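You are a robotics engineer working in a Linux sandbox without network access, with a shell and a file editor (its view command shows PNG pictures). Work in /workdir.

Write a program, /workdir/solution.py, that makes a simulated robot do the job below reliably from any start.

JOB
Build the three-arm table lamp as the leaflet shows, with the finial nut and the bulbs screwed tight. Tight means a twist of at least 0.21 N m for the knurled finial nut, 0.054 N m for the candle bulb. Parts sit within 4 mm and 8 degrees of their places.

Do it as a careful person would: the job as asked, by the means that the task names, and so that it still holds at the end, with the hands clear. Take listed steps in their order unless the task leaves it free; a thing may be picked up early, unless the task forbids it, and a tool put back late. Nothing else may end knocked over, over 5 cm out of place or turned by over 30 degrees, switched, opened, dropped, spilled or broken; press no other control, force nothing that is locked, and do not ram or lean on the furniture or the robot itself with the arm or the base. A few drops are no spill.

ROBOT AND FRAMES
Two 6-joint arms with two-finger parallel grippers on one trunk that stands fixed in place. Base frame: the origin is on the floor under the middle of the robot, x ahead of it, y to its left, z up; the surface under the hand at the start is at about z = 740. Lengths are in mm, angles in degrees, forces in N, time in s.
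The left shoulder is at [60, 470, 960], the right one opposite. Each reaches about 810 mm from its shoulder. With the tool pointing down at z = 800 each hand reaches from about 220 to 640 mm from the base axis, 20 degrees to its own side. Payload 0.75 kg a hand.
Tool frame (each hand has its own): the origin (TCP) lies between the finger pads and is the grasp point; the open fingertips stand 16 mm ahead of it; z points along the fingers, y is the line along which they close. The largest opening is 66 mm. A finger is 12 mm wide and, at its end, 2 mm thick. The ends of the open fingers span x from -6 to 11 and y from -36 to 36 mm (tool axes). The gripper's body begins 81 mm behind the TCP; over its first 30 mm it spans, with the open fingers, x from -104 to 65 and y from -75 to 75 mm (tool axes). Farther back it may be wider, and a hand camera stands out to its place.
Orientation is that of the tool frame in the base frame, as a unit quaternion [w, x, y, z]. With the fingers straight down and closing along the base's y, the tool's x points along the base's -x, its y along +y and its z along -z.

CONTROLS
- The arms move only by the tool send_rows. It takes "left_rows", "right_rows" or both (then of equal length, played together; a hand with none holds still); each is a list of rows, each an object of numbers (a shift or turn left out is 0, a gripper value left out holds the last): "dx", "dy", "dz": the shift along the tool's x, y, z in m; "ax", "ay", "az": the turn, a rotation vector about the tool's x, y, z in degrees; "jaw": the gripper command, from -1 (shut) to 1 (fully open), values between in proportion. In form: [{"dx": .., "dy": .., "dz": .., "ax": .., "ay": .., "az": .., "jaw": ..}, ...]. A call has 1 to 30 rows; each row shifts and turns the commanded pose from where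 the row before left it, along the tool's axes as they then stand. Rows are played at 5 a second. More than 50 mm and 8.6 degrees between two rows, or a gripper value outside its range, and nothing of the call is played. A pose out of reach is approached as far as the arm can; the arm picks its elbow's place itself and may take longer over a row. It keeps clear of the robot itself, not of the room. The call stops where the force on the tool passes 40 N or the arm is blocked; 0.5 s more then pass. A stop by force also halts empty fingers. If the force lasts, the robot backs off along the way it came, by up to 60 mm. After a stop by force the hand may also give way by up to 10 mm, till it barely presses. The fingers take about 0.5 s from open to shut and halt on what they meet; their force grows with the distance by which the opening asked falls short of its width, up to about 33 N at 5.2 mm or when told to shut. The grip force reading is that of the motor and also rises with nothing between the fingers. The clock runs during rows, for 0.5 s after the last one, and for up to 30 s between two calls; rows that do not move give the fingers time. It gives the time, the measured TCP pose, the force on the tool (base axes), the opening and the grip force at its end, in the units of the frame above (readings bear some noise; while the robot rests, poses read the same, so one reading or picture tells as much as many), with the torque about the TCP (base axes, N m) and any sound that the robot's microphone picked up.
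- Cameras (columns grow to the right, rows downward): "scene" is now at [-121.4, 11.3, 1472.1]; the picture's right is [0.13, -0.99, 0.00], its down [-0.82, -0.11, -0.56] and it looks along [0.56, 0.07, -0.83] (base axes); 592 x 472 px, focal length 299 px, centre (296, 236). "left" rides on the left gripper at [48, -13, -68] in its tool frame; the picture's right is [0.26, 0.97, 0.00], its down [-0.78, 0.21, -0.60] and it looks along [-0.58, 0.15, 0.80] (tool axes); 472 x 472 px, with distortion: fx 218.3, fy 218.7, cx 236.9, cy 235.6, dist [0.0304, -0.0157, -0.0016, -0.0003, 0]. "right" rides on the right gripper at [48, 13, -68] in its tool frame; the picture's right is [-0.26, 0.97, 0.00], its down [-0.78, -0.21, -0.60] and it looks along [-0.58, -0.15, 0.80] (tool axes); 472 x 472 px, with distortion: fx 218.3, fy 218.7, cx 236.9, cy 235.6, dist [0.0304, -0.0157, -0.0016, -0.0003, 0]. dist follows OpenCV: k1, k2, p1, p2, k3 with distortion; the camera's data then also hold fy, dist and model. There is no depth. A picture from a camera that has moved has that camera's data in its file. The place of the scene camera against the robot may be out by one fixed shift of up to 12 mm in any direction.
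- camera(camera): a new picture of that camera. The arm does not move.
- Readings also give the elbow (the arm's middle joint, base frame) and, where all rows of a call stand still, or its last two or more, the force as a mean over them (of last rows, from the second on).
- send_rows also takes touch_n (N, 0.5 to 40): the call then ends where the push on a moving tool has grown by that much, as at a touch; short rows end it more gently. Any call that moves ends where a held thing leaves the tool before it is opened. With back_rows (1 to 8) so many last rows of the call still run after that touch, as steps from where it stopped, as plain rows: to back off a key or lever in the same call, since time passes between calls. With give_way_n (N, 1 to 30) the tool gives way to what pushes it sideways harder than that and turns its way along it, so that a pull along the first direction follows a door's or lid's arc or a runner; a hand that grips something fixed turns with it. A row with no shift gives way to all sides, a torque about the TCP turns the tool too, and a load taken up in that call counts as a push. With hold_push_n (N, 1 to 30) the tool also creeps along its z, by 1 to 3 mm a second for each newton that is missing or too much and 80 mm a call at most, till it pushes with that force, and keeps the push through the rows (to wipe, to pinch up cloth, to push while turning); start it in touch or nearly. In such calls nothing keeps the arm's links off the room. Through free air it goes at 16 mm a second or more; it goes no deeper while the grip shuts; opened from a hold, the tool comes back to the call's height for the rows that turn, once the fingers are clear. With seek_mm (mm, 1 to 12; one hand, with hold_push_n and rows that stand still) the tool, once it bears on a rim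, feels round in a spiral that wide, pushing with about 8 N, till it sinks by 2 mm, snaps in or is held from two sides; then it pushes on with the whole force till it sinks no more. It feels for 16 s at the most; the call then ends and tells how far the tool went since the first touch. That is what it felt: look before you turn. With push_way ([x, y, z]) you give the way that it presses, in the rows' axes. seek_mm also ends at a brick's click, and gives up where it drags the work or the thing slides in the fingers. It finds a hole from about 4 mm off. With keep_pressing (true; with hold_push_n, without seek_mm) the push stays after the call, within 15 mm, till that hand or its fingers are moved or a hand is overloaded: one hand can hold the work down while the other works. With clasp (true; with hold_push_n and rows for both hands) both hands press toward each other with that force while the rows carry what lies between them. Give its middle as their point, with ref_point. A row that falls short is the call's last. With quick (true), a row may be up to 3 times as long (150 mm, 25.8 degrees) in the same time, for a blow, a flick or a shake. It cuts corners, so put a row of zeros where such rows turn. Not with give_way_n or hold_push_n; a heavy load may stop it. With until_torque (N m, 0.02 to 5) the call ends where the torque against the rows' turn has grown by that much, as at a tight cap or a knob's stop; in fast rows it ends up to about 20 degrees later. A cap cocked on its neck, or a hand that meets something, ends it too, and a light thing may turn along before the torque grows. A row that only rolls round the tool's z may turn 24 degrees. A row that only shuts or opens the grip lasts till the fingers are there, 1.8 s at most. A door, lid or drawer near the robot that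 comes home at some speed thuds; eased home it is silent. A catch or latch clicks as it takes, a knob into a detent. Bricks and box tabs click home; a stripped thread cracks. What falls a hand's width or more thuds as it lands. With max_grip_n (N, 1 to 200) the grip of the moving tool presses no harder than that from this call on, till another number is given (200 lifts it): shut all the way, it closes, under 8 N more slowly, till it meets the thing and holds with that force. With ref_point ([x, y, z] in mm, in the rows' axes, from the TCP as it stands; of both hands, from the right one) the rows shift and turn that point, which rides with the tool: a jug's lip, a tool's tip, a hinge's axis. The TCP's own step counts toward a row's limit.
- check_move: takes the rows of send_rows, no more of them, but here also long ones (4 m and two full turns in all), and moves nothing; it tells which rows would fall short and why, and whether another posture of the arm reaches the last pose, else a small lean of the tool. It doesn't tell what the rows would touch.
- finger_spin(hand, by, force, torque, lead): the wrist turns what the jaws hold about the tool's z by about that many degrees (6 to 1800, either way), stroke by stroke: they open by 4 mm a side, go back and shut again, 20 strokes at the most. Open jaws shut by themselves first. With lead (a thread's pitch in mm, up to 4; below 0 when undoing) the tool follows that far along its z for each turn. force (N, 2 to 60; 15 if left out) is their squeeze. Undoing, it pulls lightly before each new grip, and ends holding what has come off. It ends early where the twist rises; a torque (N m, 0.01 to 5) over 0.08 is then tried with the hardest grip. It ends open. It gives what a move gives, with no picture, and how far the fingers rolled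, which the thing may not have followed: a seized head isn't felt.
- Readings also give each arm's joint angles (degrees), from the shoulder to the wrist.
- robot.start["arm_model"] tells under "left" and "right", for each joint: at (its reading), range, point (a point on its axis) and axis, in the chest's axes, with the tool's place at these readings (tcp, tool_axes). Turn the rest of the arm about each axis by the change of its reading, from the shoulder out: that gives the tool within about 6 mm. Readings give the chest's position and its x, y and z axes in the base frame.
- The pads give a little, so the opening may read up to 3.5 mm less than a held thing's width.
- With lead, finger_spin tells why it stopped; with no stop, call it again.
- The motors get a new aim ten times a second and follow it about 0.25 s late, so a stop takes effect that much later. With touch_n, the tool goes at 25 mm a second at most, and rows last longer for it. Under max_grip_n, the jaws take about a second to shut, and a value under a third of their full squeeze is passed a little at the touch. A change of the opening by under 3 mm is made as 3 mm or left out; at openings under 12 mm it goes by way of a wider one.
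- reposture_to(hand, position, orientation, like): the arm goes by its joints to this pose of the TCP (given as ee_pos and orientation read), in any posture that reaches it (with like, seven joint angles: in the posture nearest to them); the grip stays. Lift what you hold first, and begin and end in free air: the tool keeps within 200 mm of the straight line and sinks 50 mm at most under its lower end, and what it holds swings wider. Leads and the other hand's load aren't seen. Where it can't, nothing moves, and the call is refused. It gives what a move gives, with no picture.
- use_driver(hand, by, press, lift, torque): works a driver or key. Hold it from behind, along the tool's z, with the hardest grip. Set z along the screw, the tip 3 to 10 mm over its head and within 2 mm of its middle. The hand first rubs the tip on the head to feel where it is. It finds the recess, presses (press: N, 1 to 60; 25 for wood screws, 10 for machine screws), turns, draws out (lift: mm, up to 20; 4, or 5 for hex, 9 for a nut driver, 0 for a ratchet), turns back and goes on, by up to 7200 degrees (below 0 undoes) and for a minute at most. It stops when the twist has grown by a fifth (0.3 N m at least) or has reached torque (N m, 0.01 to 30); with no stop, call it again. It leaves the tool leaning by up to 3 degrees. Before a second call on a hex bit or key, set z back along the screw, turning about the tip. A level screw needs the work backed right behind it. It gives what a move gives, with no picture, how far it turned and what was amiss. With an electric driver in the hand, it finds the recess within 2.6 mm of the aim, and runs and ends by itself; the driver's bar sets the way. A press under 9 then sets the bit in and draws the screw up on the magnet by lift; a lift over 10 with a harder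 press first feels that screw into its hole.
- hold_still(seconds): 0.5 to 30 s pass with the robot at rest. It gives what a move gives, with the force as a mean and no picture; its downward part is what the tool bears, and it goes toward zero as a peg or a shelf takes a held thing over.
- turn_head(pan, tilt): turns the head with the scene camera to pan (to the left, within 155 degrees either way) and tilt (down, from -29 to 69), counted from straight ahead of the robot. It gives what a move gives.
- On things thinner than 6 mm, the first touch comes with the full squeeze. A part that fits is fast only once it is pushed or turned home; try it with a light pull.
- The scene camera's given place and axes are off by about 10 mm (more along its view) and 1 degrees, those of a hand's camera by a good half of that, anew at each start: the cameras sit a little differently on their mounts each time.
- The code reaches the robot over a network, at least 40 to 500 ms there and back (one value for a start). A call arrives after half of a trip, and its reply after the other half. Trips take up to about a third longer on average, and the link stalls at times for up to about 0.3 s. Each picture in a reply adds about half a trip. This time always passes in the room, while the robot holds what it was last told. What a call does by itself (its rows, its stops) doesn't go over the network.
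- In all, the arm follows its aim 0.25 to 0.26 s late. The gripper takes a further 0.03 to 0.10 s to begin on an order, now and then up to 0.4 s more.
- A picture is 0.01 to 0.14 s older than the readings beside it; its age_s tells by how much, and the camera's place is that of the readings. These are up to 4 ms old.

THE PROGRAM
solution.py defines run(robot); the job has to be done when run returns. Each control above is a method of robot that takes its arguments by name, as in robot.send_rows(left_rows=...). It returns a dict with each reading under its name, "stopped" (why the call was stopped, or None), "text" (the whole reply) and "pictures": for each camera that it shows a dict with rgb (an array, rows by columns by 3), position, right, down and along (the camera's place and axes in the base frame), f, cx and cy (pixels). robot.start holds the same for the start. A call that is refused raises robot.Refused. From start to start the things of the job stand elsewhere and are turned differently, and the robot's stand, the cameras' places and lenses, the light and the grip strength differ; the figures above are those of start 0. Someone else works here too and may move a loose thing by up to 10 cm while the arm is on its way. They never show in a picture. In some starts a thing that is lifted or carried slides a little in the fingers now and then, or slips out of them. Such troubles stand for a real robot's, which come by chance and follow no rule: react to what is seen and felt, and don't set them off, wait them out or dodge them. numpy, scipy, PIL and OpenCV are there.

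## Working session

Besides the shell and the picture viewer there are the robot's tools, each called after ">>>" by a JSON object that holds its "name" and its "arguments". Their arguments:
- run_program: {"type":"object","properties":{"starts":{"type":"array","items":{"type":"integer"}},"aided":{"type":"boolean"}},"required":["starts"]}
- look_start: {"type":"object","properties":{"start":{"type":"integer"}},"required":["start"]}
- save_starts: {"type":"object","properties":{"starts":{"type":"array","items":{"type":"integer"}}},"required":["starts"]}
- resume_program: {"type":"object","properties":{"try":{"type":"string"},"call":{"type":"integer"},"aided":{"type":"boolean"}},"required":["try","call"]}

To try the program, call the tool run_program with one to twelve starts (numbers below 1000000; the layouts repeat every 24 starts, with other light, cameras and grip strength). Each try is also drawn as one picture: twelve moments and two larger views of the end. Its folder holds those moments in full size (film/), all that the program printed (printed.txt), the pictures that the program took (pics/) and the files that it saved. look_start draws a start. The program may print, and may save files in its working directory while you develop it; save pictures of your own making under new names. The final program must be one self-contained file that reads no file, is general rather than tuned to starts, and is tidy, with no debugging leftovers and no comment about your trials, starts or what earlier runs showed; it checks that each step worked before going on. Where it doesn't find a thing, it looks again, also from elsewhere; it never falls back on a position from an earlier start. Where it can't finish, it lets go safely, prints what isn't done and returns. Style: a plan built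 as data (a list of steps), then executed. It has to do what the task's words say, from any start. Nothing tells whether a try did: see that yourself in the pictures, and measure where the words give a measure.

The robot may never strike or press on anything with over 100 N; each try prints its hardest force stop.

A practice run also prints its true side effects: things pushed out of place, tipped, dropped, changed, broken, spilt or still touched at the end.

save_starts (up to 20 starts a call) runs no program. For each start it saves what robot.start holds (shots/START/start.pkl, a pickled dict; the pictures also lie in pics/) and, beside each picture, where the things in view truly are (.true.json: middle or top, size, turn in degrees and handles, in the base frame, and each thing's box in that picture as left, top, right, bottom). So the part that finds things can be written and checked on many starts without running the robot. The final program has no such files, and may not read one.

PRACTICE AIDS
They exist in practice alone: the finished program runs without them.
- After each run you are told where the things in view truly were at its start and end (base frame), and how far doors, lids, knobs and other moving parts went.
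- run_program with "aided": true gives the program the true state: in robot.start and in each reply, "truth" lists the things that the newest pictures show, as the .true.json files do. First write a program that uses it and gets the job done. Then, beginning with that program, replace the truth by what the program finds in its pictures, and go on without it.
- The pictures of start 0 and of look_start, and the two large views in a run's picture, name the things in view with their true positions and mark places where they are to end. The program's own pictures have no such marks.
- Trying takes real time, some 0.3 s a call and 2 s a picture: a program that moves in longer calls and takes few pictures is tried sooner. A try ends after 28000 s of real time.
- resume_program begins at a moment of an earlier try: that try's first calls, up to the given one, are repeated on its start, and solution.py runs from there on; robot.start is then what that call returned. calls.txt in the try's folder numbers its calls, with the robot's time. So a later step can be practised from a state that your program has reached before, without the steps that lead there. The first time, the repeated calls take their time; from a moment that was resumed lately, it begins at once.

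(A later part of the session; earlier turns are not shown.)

```bash
cd /workdir/dev; cat src/42_find.py
```

```text
# ------------------------------------------------------------------ finding things

def looks(views, points):
    """How much each place of a table of points looks like each stuff, over the pictures that show it."""
    total, weights = np.zeros((STUFFS,) + points.shape[:-1], np.float32), np.full(points.shape[:-1], 0.05, np.float32)
    for view in views:
        pixels = view.pixels(points)
        weight = view.shows(pixels) * np.minimum(300 / length(points - view.eye), 2).astype(np.float32) ** 3
        rows = np.flatnonzero(weight.any(1))
        if len(rows):
            total[:, rows] += weight[rows] * stuff_map(view.colours(pixels[rows]))
            weights += weight
    return total / weights


def grid_over(low, high, step, height=0.0):
    x, y = np.meshgrid(*[np.arange(low[k], high[k], step) for k in (X, Y)], indexing="ij")
    return np.stack([x, y, np.full(x.shape, height)], -1)


class Mat:
    """The felt board that lies on the table."""

    BORDER = 8.0

    def __init__(self, views):
        grid = grid_over(*WORK_SPACE, 4, MAT_TOP)
        patches, _ = ndimage.label(ndimage.binary_opening(looks(views, grid)[FELT] > 0.45))
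        felt = grid[patches == np.bincount(patches[patches > 0]).argmax()]
        middle, size, turn = cv2.minAreaRect(felt[:, :2].astype(np.float32))
        self.frame, self.half = inverse(shift(*middle, 0) @ spin(Z, turn)), np.array(size) / 2 + 2 + self.BORDER

    def depth(self, points):
        """How far inside its edge the points lie."""
        return (self.half - np.abs(points @ self.frame[:2, :3].T + self.frame[:2, 3])).min(-1)

    def floor(self, points):
        return np.where(self.depth(points) > 0, MAT_TOP, TABLE_TOP)


class Volume:
    """The colours of the space over a patch of the table."""

    STEP, LAYERS = 5.0, 20

    def __init__(self, views, mat, low, high):
        self.views, self.mat, self.ground = views, mat, grid_over(low, high, self.STEP)
        self.ground[..., Z] = ndimage.uniform_filter(mat.floor(self.ground), 7)
        self.heights = (np.arange(self.LAYERS) + 0.5) * self.STEP
        self.looks = np.stack([looks(views, self.ground + UP * height) for height in self.heights], 1)

    def likeness(self, shape, pose):
        """How well the shape, at this pose over each place of the ground, agrees with the colours."""
        size = int(shape.reach / self.STEP) + 4
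        kernels = np.zeros((STUFFS, self.LAYERS, 2 * size + 1, 2 * size + 1), np.float32)
        for body in shape.bodies:
            cells = np.round(carried(pose, body.skin(2.5)) / self.STEP + [size, size, -0.5]).astype(int)
            cells = cells[(cells[:, Z] >= 0) & (cells[:, Z] < self.LAYERS)]
            np.add.at(kernels[body.stuff], (cells[:, Z], cells[:, X], cells[:, Y]), float(body.stuff != NOTHING))
        kernels /= kernels.sum()
        shadow = ndimage.binary_dilation(ndimage.binary_fill_holes(kernels.any((0, 1))))
        round_it = kernels.any((0, 2, 3))[:, None, None] & ndimage.binary_dilation(shadow, iterations=2) & ~shadow
        kernels[shape.stuff] -= 0.9 * round_it / round_it.sum()
        return sum(cv2.filter2D(self.looks[stuff, layer], -1, kernels[stuff, layer])
                   for stuff, layer in np.argwhere(kernels.any((2, 3))))

    def guesses(self, kind, tilt, free):
        """For each likely place of a part that rests at this tilt, the poses worth trying."""
        shape = SHAPES[kind]
        poses = spin(Z, np.arange(0, 360, 15)) @ spin(Y, tilt) @ shift(-shape.middle)
        poses[:, Z, 3] -= carried(poses[0], shape.skin)[:, Z].min()
        if kind == "arm":
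            poses[:, Z, 3] = RACK_TOP - MAT_TOP
        upright = tilt % 180 == 0 and kind != "arm"
        likeness = np.array([self.likeness(shape, pose) for pose in (poses[:1] if upright else poses)])
        best = likeness.max(0)
        peaks = np.argwhere((best == ndimage.maximum_filter(best, 7)) & (best > 0.1) & free)
        others = [0, 2, 4, 6] if kind == "hub" else [0] if upright or kind == "arm" else range(0, 24, 3)
        for i, j in sorted(peaks, key=lambda peak: -best[tuple(peak)])[:12 if upright else COUNTS[kind] + 3]:
            yield [Part(kind, shift(self.ground[i, j]) @ poses[(likeness[:, i, j].argmax() + k) % 24]) for k in others]

    def find(self, kinds, known, taken):
        """Looks for parts of the listed kinds, away from the known parts and from points that are taken."""
        found = []
        for round_ in FINDING:
            missing = Counter(kinds) - Counter(part.kind for part in found)
            there, tried = known + found, []
            solid = cKDTree(np.vstack([taken] + [part.skin[::3] for part in there]))
            free = np.isinf(solid.query(self.ground + 12 * UP, distance_upper_bound=5)[0])
            for kind, tilt in [(kind, tilt) for kind in missing for tilt in round_.get(kind, ())]:
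                for poses in self.guesses(kind, tilt, free):
                    poses = [guess for guess in poses if not any(guess.overlaps(other) for other in there)]
                    if poses:
                        part = max(poses, key=lambda guess: self.settle(guess, there, 4, (9, 5, 2.5)))
                        tried.append((self.settle(part, there, 7, (4, 2, 1.2)) - 0.02 * (tilt > 0), part))
            for support, part in sorted(tried, key=lambda pair: -pair[0]):
                part.support = support
                if support > 0.3 and missing[part.kind] and not any(part.overlaps(other) for other in found):
                    missing[part.kind] -= 1
                    found.append(part)
        return found

    def cloths(self, parts):
        """Points on the low heaps of cloth beside the mat."""
        heaps = ndimage.binary_opening((self.looks[CLOTH, 2] > 0.7) & (self.mat.depth(self.ground) < 0), iterations=2)
        points = (self.ground + UP * np.minimum(ndimage.distance_transform_edt(heaps) * 4, 45)[..., None])[heaps]
        return points[cKDTree(np.vstack([part.skin for part in parts])).query(points)[0] > 15]

    def settle(self, part, others, count, reaches):
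        """Fits a part whose place is roughly known; returns how well the pictures bear it out."""
        found = fit([part], nearest_views(self.views, part.middle, count), shift(part.middle), loose_spread(part), others, reaches)
        part.move(found.motion)
        afloat = (part.skin[:, Z] - self.mat.floor(part.skin)).min() if part.kind != "arm" else part.pose[Z, 3] - RACK_TOP
        return found.support * ramp(found.count, 10, 40) * ramp(abs(afloat), 14, 4)


FINDING = [dict(foot=[0], arm=[0], bead=[0]),
           dict(stem=[0], hub=[0], cover=[0], nut=[0], pan=[0], sleeve=[0], bulb=[72, 100], shade=[0, 88]), RESTS]


def leaflet_points(views, spots):
    """The upright leaflet as a sheet of points, from the spots printed on it."""
    spots = spots[(spots[:, Z] > MAT_TOP + 15) & (spots[:, X] > 400) & (spots[:, X] < 1000) & (np.abs(spots[:, Y]) < 450)]
    trios = spots[np.random.default_rng(0).integers(len(spots), size=(300, 3))]
    normals = unit(np.cross(trios[:, 1] - trios[:, 0], trios[:, 2] - trios[:, 0]) + 1e-6)
    agree = np.abs(np.einsum("nkd,nd->nk", spots - trios[:, :1], normals)) < 3
    printed = spots[agree[(agree.sum(1) * (np.abs(normals[:, Z]) < 0.6)).argmax()]]
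    middle = printed.mean(0)
    normal = np.linalg.svd(printed - middle, full_matrices=False)[2][2]
    across = unit(np.cross(UP, normal))
    axes = np.array([across, np.cross(normal, across)])
    sheet = grid_over([-450, -400], [450, ((printed - middle) @ axes[1]).max() + 45], 5)[..., :2] @ axes + middle
    sheet = sheet[:, sheet[:, :, Z].mean(0) > MAT_TOP]
    strips, _ = ndimage.label(np.median(looks(views, sheet[:, 2:12])[WHITE], 1) > 0.8)
    paper = np.flatnonzero(np.isin(strips, np.flatnonzero(np.bincount(strips)[1:] > 8) + 1))
    return sheet[paper.min():paper.max() + 1].reshape(-1, 3)


def nearest_views(views, point, count):
    shown = [view for view in views if view.shows(view.pixels(point), length(point - view.eye))]
    return sorted(shown, key=lambda view: length(view.eye - point))[:count]


def loose_spread(part):
    """How far a loose part may be from a rough guess."""
    standing = abs(part.pose[Z, Z]) > 0.9
    tilt = 1 if part.kind == "arm" else 0 if standing and part.kind != "shade" else 7
    return np.array([5, 5, 2.5, tilt, tilt, 12])
```

```bash
cd /workdir/dev; cat src/45_room.py src/50_hand.py src/55_grasp.py
```

```text
# ------------------------------------------------------------------ keeping clear of things

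def corners_of(low, high):
    return np.array(list(itertools.product(*zip(low, high))), float)


# The hand behind its fingers, as boxes in the tool frame: rail, body, camera and the housing opposite it.
HAND_BOXES = np.array([[(-30, -75, -112), (30, 75, -80)], [(-36, -33, -200), (36, 33, -80)],
                       [(30, -28, -92), (65, 28, -63)], [(-115, -26, -150), (-36, 26, -80)]], float)
HAND_CORNERS = np.vstack([corners_of(*box) for box in HAND_BOXES])
FINGER_CORNERS = np.vstack([corners_of((x0, y0, z), (x1, y1, z)) for z, x0, x1, y0, y1 in FINGER])
FINGER_PLANES = np.unique(ConvexHull(FINGER_CORNERS).equations.round(4), axis=0).astype(np.float32)
BODY_ALLOWANCE, LINK_RADIUS = 2.0, 45.0


def hand_gap(local, opening):
    """How far points of the tool frame are from the hand, at least."""
    local = local.astype(np.float32)
    mirrored = np.stack([local[..., X], np.abs(local[..., Y]) - opening / 2, local[..., Z]])
    gap = (np.tensordot(FINGER_PLANES[:, :3], mirrored, 1).T + FINGER_PLANES[:, 3]).T.max(0)
    for low, high in HAND_BOXES.astype(np.float32):
        beyond = [np.maximum(low[k] - local[..., k], local[..., k] - high[k]) for k in range(3)]
        gap = np.minimum(gap, np.maximum.reduce(beyond) - BODY_ALLOWANCE)
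    return gap


def hand_corners(opening):
    finger = FINGER_CORNERS + [0, opening / 2, 0]
    return np.vstack([finger, finger * [1, -1, 1], HAND_CORNERS + [0, 0, BODY_ALLOWANCE]])


class Obstacles:
    """Points that a hand has to keep away from, sorted into cells."""

    CELL, FAR = 14.0, 30.0

    def __init__(self, points, floor):
        self.floor, self.tree = floor, cKDTree(points)
        cells = np.floor(points / self.CELL).astype(int)
        keys = (cells - cells.min(0)) @ [1, 1000, 1000000]
        order = np.argsort(keys, kind="stable")
        _, first, counts = np.unique(keys[order], return_index=True, return_counts=True)
        self.centres = (cells[order[first]] + 0.5) * self.CELL
        self.members = points[order[first[:, None] + (np.arange(28) / 28 * counts[:, None]).astype(int)]]

    def gap(self, arm, joints, opening, load=None, enough=FAR):
        """The smallest gap at each of these postures, up to what is enough.  The load is points in the tool frame."""
        _, elbow, wrist, tool = (arm.stand(arm.errors) @ link for link in arm.links(joints + arm.errors[:6]))
        corners = carried(tool, hand_corners(opening))
        gaps = np.minimum((corners[..., Z] - self.floor(corners)).min(1), enough)
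        reach = enough + self.CELL * 0.87
        near = np.flatnonzero(((self.centres > corners.min((0, 1)) - reach) & (self.centres < corners.max((0, 1)) + reach)).all(1))
        back = inverse(tool)
        posture, cell = np.nonzero(hand_gap(carried(back, self.centres[near]), opening) < reach)
        if len(cell):
            np.minimum.at(gaps, posture, hand_gap(carried(back[posture], self.members[near[cell]]), opening).min(1))
        forearm = np.linspace(elbow[:, :3, 3], wrist[:, :3, 3], 8, axis=1)
        gaps = np.minimum(gaps, self.tree.query(forearm, distance_upper_bound=enough + LINK_RADIUS)[0].min(1) - LINK_RADIUS)
        if load is not None:
            points = carried(tool, load)
            gaps = np.minimum(gaps, (points[..., Z] - self.floor(points)).min(1))
            gaps = np.minimum(gaps, self.tree.query(points, distance_upper_bound=enough)[0].min(1) - 2)
        return gaps


def effort(joints, others):
    """About how far, in mm, the hand sweeps between two postures."""
    return length((joints - others) * [8, 8, 6, 2.5, 3.5, 1.5])


def plan_route(arm, start, goal, gap_at, margin=16.0):
    """The corners of a way between two postures on which `gap_at` stays above the margin."""
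    ends = np.array([start, goal])
    poses = arm.tool(ends)
    inward = unit((arm.shoulder - poses[:, :3, 3]) * [1, 1, 0])
    stops = [arm.joints_for(shift(inward * back + UP * lift) @ poses)
             for lift, back in itertools.product((0, 35, 80, 140, 200), (0, 50, 120, 200)) if lift or back]
    for turn, stretch in itertools.product(np.linspace(*np.sort(ends[:, 0]) + [-12, 12], 5), (-25, -5, 15)):
        stops.append([[turn, stretch, 85 - stretch, *ends[:, 3:].mean(0)], [turn, stretch, 85 - stretch, 0, 80, 0]])
    stops = np.vstack(stops)
    stops = stops[~np.isnan(stops).any(1)]
    at_ends = gap_at(ends)
    nodes, known = ends, {}

    def free(i, j):
        if (i, j) not in known:
            span = effort(nodes[i], nodes[j])
            along = np.linspace(0, span, int(span / 18) + 3)[1:-1]
            needed = np.full(len(along), margin)
            for end, index, distance in ((0, i, along), (1, j, span - along)):
                if index == end:
                    needed = np.minimum(needed, at_ends[end] - 1.5 + 0.08 * distance)
            way = nodes[i] + np.outer(along / max(span, 1e-6), nodes[j] - nodes[i])
            known[i, j] = i == j or all((gap_at(way[k::3]) >= needed[k::3]).all() for k in range(min(3, len(way))))
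        return known[i, j]

    if free(0, 1):
        return nodes[1:]
    nodes = np.vstack([ends, stops[gap_at(stops) >= margin + 3]])
    costs = effort(nodes[2:, None], nodes[2:]) + effort(start, nodes[2:])[:, None] + effort(goal, nodes[2:])
    for i, j in np.column_stack(np.unravel_index(np.argsort(costs, None), costs.shape)) + 2:
        if len(known) > 150:
            break
        if known.get((j, 1), True) and free(0, i) and free(j, 1) and free(i, j):
            return nodes[[i, j, 1]]
    raise Trouble("no free way")


class Room:
    """What stands on the table."""

    def __init__(self, mat, parts, fixed):
        self.mat, self.parts, self.fixed = mat, parts, fixed

    def floor(self, points):
        """The height below which a hand may not go: the table, the mat, the robot's platform and its trunk."""
        trunk = (points[..., X] < 185) & (np.abs(points[..., Y]) < 260)
        return np.select([trunk, points[..., X] < 170], [1600, 860], self.mat.floor(points))

    def family(self, part):
        """A part with all that is mounted on it."""
        return [part] + [kin for other in self.parts if other.host is part for kin in self.family(other)]

    def of_kind(self, kind):
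        return [part for part in self.parts if part.kind == kind]

    def besides(self, parts):
        return [part for part in self.parts if part not in parts and not part.lost]

    def points(self, without=()):
        return np.vstack([self.fixed] + [part.skin for part in self.besides(without)])

    def obstacles(self, without=()):
        return Obstacles(self.points(without), self.floor)


# ------------------------------------------------------------------ moving a hand

FULL_OPENING = 66.0


class Hand:
    """Drives one arm.  Its joints stick, so each is aimed a little beyond where it should go."""

    def __init__(self, robot, side):
        self.robot, self.side, self.arm = robot, side, Arm(side)
        self.way = np.zeros(6)                                   # the way each joint last went
        self.gear_play = np.zeros(6)                             # between the motors and the links
        self.read(robot.start)
        self.aim = self.motors.copy()
        self.sag = np.zeros(6)                                   # what the aim has to make up for besides
        self.load = None

    def read(self, reply):
        w, *vector = reply[self.side + "_orientation"]
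        T = shift(reply[self.side + "_ee_pos"])
        T[:3, :3] = Rotation.from_quat([*vector, w]).as_matrix()
        self.motors = self.arm.backward(T)
        self.opening = reply[self.side + "_gripper_width"]
        self.twist = np.array(reply[self.side + "_torque"]) @ T[:3, Z]

    @property
    def joints(self):
        return self.motors + self.gear_play

    @property
    def drag(self):
        """How far each joint trails its aim.  The shoulder's friction grows with the arm's stretch."""
        stretch = length((self.arm.links(self.joints)[2][:3, 3] - self.arm.shoulder)[:2])
        return np.array([0.08, 0.0014 * stretch, 0.3, 0.1, 0.12, 0.15])

    @property
    def pose(self):
        return self.arm.tool(self.joints)

    def look(self):
        picture = self.robot.camera(camera=self.side)["pictures"][self.side]
        camera = shift(picture["position"])
        camera[:3, :3] = Rotation.from_matrix(np.array([picture[key] for key in ("right", "down", "along")]).T).as_matrix()
        before = self.gear_play
        self.gear_play = self.arm.backward(camera @ inverse(self.arm.given_mount)) - self.motors
        self.sag += before - self.gear_play
        return View(self.arm, picture, self.joints, self.opening)

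    def send(self, aims, opening=None, **options):
        """Plays one row for each set of joint aims."""
        poses = self.arm.forward(np.vstack([self.aim, aims]))
        steps = to_step(inverse(poses[:-1]) @ poses[1:]) * ([0.001] * 3 + [1] * 3)
        rows = [dict(zip(("dx", "dy", "dz", "ax", "ay", "az"), map(float, step))) for step in steps]
        if opening is not None:
            rows[0]["jaw"] = float(min(opening / FULL_OPENING * 2 - 1, 1))
        for first in range(0, len(rows), 30):
            reply = self.robot.send_rows(**{self.side + "_rows": rows[first:first + 30]}, **options)
            self.read(reply)
            if reply["stopped"]:
                self.aim = self.motors.copy()
                raise Trouble(f"the {self.side} hand was stopped: {reply['stopped']}")
            self.aim = aims[first:first + 30][-1].copy()

    def follow(self, path, speed=1.0, free=True, opening=None):
        """Goes along a list of joint angles, gently at both ends.  What it misses in free air, it learns from."""
        if np.isnan(path).any():
            raise Trouble(f"the {self.side} hand can't reach there")
        path = np.vstack([self.joints, path])
        poses = self.arm.forward(path)
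        steps = to_step(inverse(poses[:-1]) @ poses[1:])
        cost = np.maximum(length(steps[:, :3]) / 34, length(steps[:, 3:]) / 7) / speed + 1e-6
        reach = np.r_[0, np.cumsum(cost)]
        count = int(reach[-1]) + 4
        pace = np.minimum(1, np.minimum(np.arange(1, count + 1) / 2, np.arange(count, 0, -1) ** 2 / 12))
        marks = np.cumsum(pace) / pace.sum() * reach[-1]
        rows = np.stack([np.interp(marks, reach, column) for column in path.T], 1)
        here, aims, drag = path[0], [], self.drag
        for row, ahead in zip([path[0], *rows], [rows[2], *rows[1:], rows[-1]]):
            self.way = np.where(np.abs(ahead - here) > 0.015, np.sign(ahead - here), self.way)
            here = np.where((row - here) * self.way > 0, row, here)
            aims.append(here + self.sag + self.way * drag)
        self.send(np.array(aims + aims[-1:]), opening)
        if free:
            self.sag = np.clip(self.aim - self.joints - self.way * self.drag, -2.5, 2.5)

    def trace(self, poses, speed=0.4, free=True, opening=None):
        self.follow(self.arm.joints_for(poses), speed, free, opening)

    def glide(self, T, speed=0.4, free=True, opening=None):
        """Goes straight to a pose."""
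        step = to_step(inverse(self.pose) @ T)
        count = int(max(length(step[:3]) / 5, length(step[3:]) / 2)) + 1
        self.trace(self.pose @ from_step(np.outer(np.arange(1, count + 1) / count, step)), speed, free, opening)

    def swing(self, corners, opening=None):
        """Goes by the joints through a list of postures."""
        legs = [np.linspace(a, b, 20)[1:] for a, b in zip([self.joints, *corners], corners)]
        self.follow(np.vstack(legs), opening=opening)

    def open(self, opening):
        self.send(np.tile(self.aim, (3, 1)), opening)

    def shut(self, force):
        self.send(np.tile(self.aim, (3, 1)), 0, max_grip_n=force)


# ------------------------------------------------------------------ choosing grasps

@dataclass
class Grip:
    """The fingers take a part at this height on its axis, with their tips so far beyond."""
    height: float
    depth: float
    width: float
    force: float = 200.0


GRIPS = dict(foot=Grip(117, 5, 7.4), stem=Grip(18, 10, 40), bead=Grip(15, 9, 39.5), hub=Grip(16, 8, 54.8),
             arm=Grip(0, 0, 11), cover=Grip(5, 3.3, 47), nut=Grip(5.5, 3.3, 28), pan=Grip(7, 3.8, 58.4),
             sleeve=Grip(20, 6, 29, 22), bulb=Grip(35, 5.5, 33.5, 16), shade=Grip(46, 8, 54.6, 22))
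FINGERTIP = np.array([3.3, 0, 16.3])
SPINS = np.arange(0, 360, 10)


def grasps_of(kind, leans=np.arange(-105, 106, 7.5)):
    """The tool's poses in a part's frame: a row for each lean of the hand, a column for each turn about the part."""
    grip = GRIPS[kind]
    if kind == "arm":
        leans, flips = np.repeat([0, 10, 20, 30], 2), np.tile([0, 180], 4)
        grasps = shift(1.5, 0, 0.3 + 0.085 * leans) @ spin(Y, leans) @ spin(Z, flips) @ spin(X, 180) @ shift(-FINGERTIP)
        return grasps[:, None]
    lowest = 1.6 + grip.depth * np.cos(np.radians(leans)) + 5 * np.abs(np.sin(np.radians(leans)))
    leans, heights = leans[lowest < grip.height + 3], np.maximum(grip.height, lowest)[lowest < grip.height + 3]
    grasps = shift(0, 0, heights) @ spin(Y, leans) @ spin(X, 180) @ shift(UP * grip.depth - FINGERTIP)
    return spin(Z, SPINS) @ grasps[:, None]


@dataclass
class Goal:
    """Where a part is to go."""
    host: Part
    seat: np.ndarray
    entry: float = 0.0      # how far above its seat it meets the host
    period: float = 10.0    # it may be turned about its axis by any multiple of this
    turn: float = 0.0       # how far it is turned about the lamp's rod before it is let go

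    @property
    def pose(self):
        return self.seat if self.host is None else self.host.pose @ self.seat

    def turned(self, degrees):
        rod = shift(self.host.pose[:3, 3])
        return rod @ spin(Z, degrees) @ inverse(rod)


def raised(T, height):
    return shift(0, 0, height) @ T


def backed(T, distance):
    return T @ shift(0, 0, -np.asarray(distance, float))


def taking(T, lift=45):
    """The poses by which a hand takes a part at T, and how much closer than usual it may come to things in each."""
    return [(backed(T, 65), 0), (backed(T, 30), 0), (raised(T, 5), 0), (T, 5), (raised(T, lift / 2), 0), (raised(T, lift), 0)]


def giving(T, goal):
    """The same for putting it down."""
    poses = [(raised(T, height), 0) for height in (goal.entry + 32, goal.entry + 6, goal.entry / 2 + 5, 5)] + [(T, 5)]
    poses += [(goal.turned(turn) @ T, 5) for turn in np.linspace(0, goal.turn, int(abs(goal.turn) / 25) + 2)[1:] if turn]
    return poses + [(backed(poses[-1][0], distance), 0) for distance in (20, 50)]


def strain(joints):
    """How awkward postures are: a stretched elbow, a straight wrist, a joint near its end."""
    near_end = np.maximum(0, 12 - np.minimum(joints - JOINT_RANGE[0], JOINT_RANGE[1] - joints))
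    return np.nan_to_num(near_end @ [0.5, 0.5, 1.2, 0.5, 1.2, 0.4], nan=np.inf)


class Ways:
    """What it costs each hand to go through a row of poses, for a table of grasps."""

    def __init__(self, hands, stops, width, obstacles, lean_cost):
        poses, self.slack = np.stack([pose for pose, _ in stops], -3), np.array([slack for _, slack in stops])
        self.width, self.obstacles, self.known = width, obstacles, {}
        self.joints = {hand: hand.arm.joints_for(poses) for hand in hands}
        self.least = {}
        for hand, joints in self.joints.items():
            jumps = np.abs(np.diff(joints, axis=-2)).max((-1, -2)) > 50
            self.least[hand] = np.where(jumps, np.inf, strain(joints).max(-1) + lean_cost * angle_between(
                poses[..., 0, :3, Z], -UP))

    def costs(self, hand, row):
        """The cost of each grasp in a row of the table, and the opening that suits it."""
        if (hand, row) not in self.known:
            costs, openings = np.full(self.least[hand].shape[1], np.inf), np.zeros(self.least[hand].shape[1])
            worth_trying = np.isfinite(self.least[hand][row])
            for room, extra in ((8, 0), (4, 7)):
                if worth_trying.any():
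                    joints, opening = self.joints[hand][row, worth_trying], min(self.width + 2 * room, FULL_OPENING)
                    gaps = self.obstacles.gap(hand.arm, joints.reshape(-1, 6), opening, enough=10)
                    gaps = (gaps.reshape(joints.shape[:2]) + self.slack).min(1)
                    tight = np.where(gaps > -1, 0.6 * np.maximum(0, 9 - gaps) ** 2, np.inf)
                    tried = self.least[hand][row, worth_trying] + tight + extra
                    openings[np.flatnonzero(worth_trying)[tried < costs[worth_trying]]] = opening
                    costs[worth_trying] = np.minimum(costs[worth_trying], tried)
                    worth_trying[worth_trying] = (tight > 7) & (opening - 8 > self.width)
            self.known[hand, row] = costs, openings
        return self.known[hand, row]


@dataclass
class Transfer:
    """How a hand takes a part and puts it down."""
    cost: float = np.inf
    hand: Hand = None
    grasp: np.ndarray = None
    spin: float = 0.0       # the part's turn about its axis at the goal
    openings: tuple = ()


def best_transfer(grasps, take, give, period, ceiling=np.inf):
    """The cheapest grasp that serves at both ends.  Without a way to take the part, it is in the hand already."""
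    spins = SPINS[:grasps.shape[1]]
    mismatch = np.where((spins - spins[:, None]) % period == 0, 0, np.inf)
    rows = [(least.min() + (take.least[hand][row].min() if take else 0), hand, row)
            for hand in give.least for row, least in enumerate(give.least[hand])]
    best = Transfer(ceiling)
    for least, hand, row in sorted(rows, key=lambda entry: entry[0]):
        if least >= best.cost:
            break
        first, first_opening = take.costs(hand, row) if take else (np.where(spins == 0, 0, np.inf), 0 * spins)
        if first.min() < best.cost:
            last, last_opening = give.costs(hand, row)
            total = first[:, None] + last + mismatch
            a, b = np.unravel_index(total.argmin(), total.shape)
            if total[a, b] < best.cost:
                best = Transfer(total[a, b], hand, grasps[row, a], spins[b] - spins[a], (first_opening[a], last_opening[b]))
    return best if best.hand else Transfer()
```

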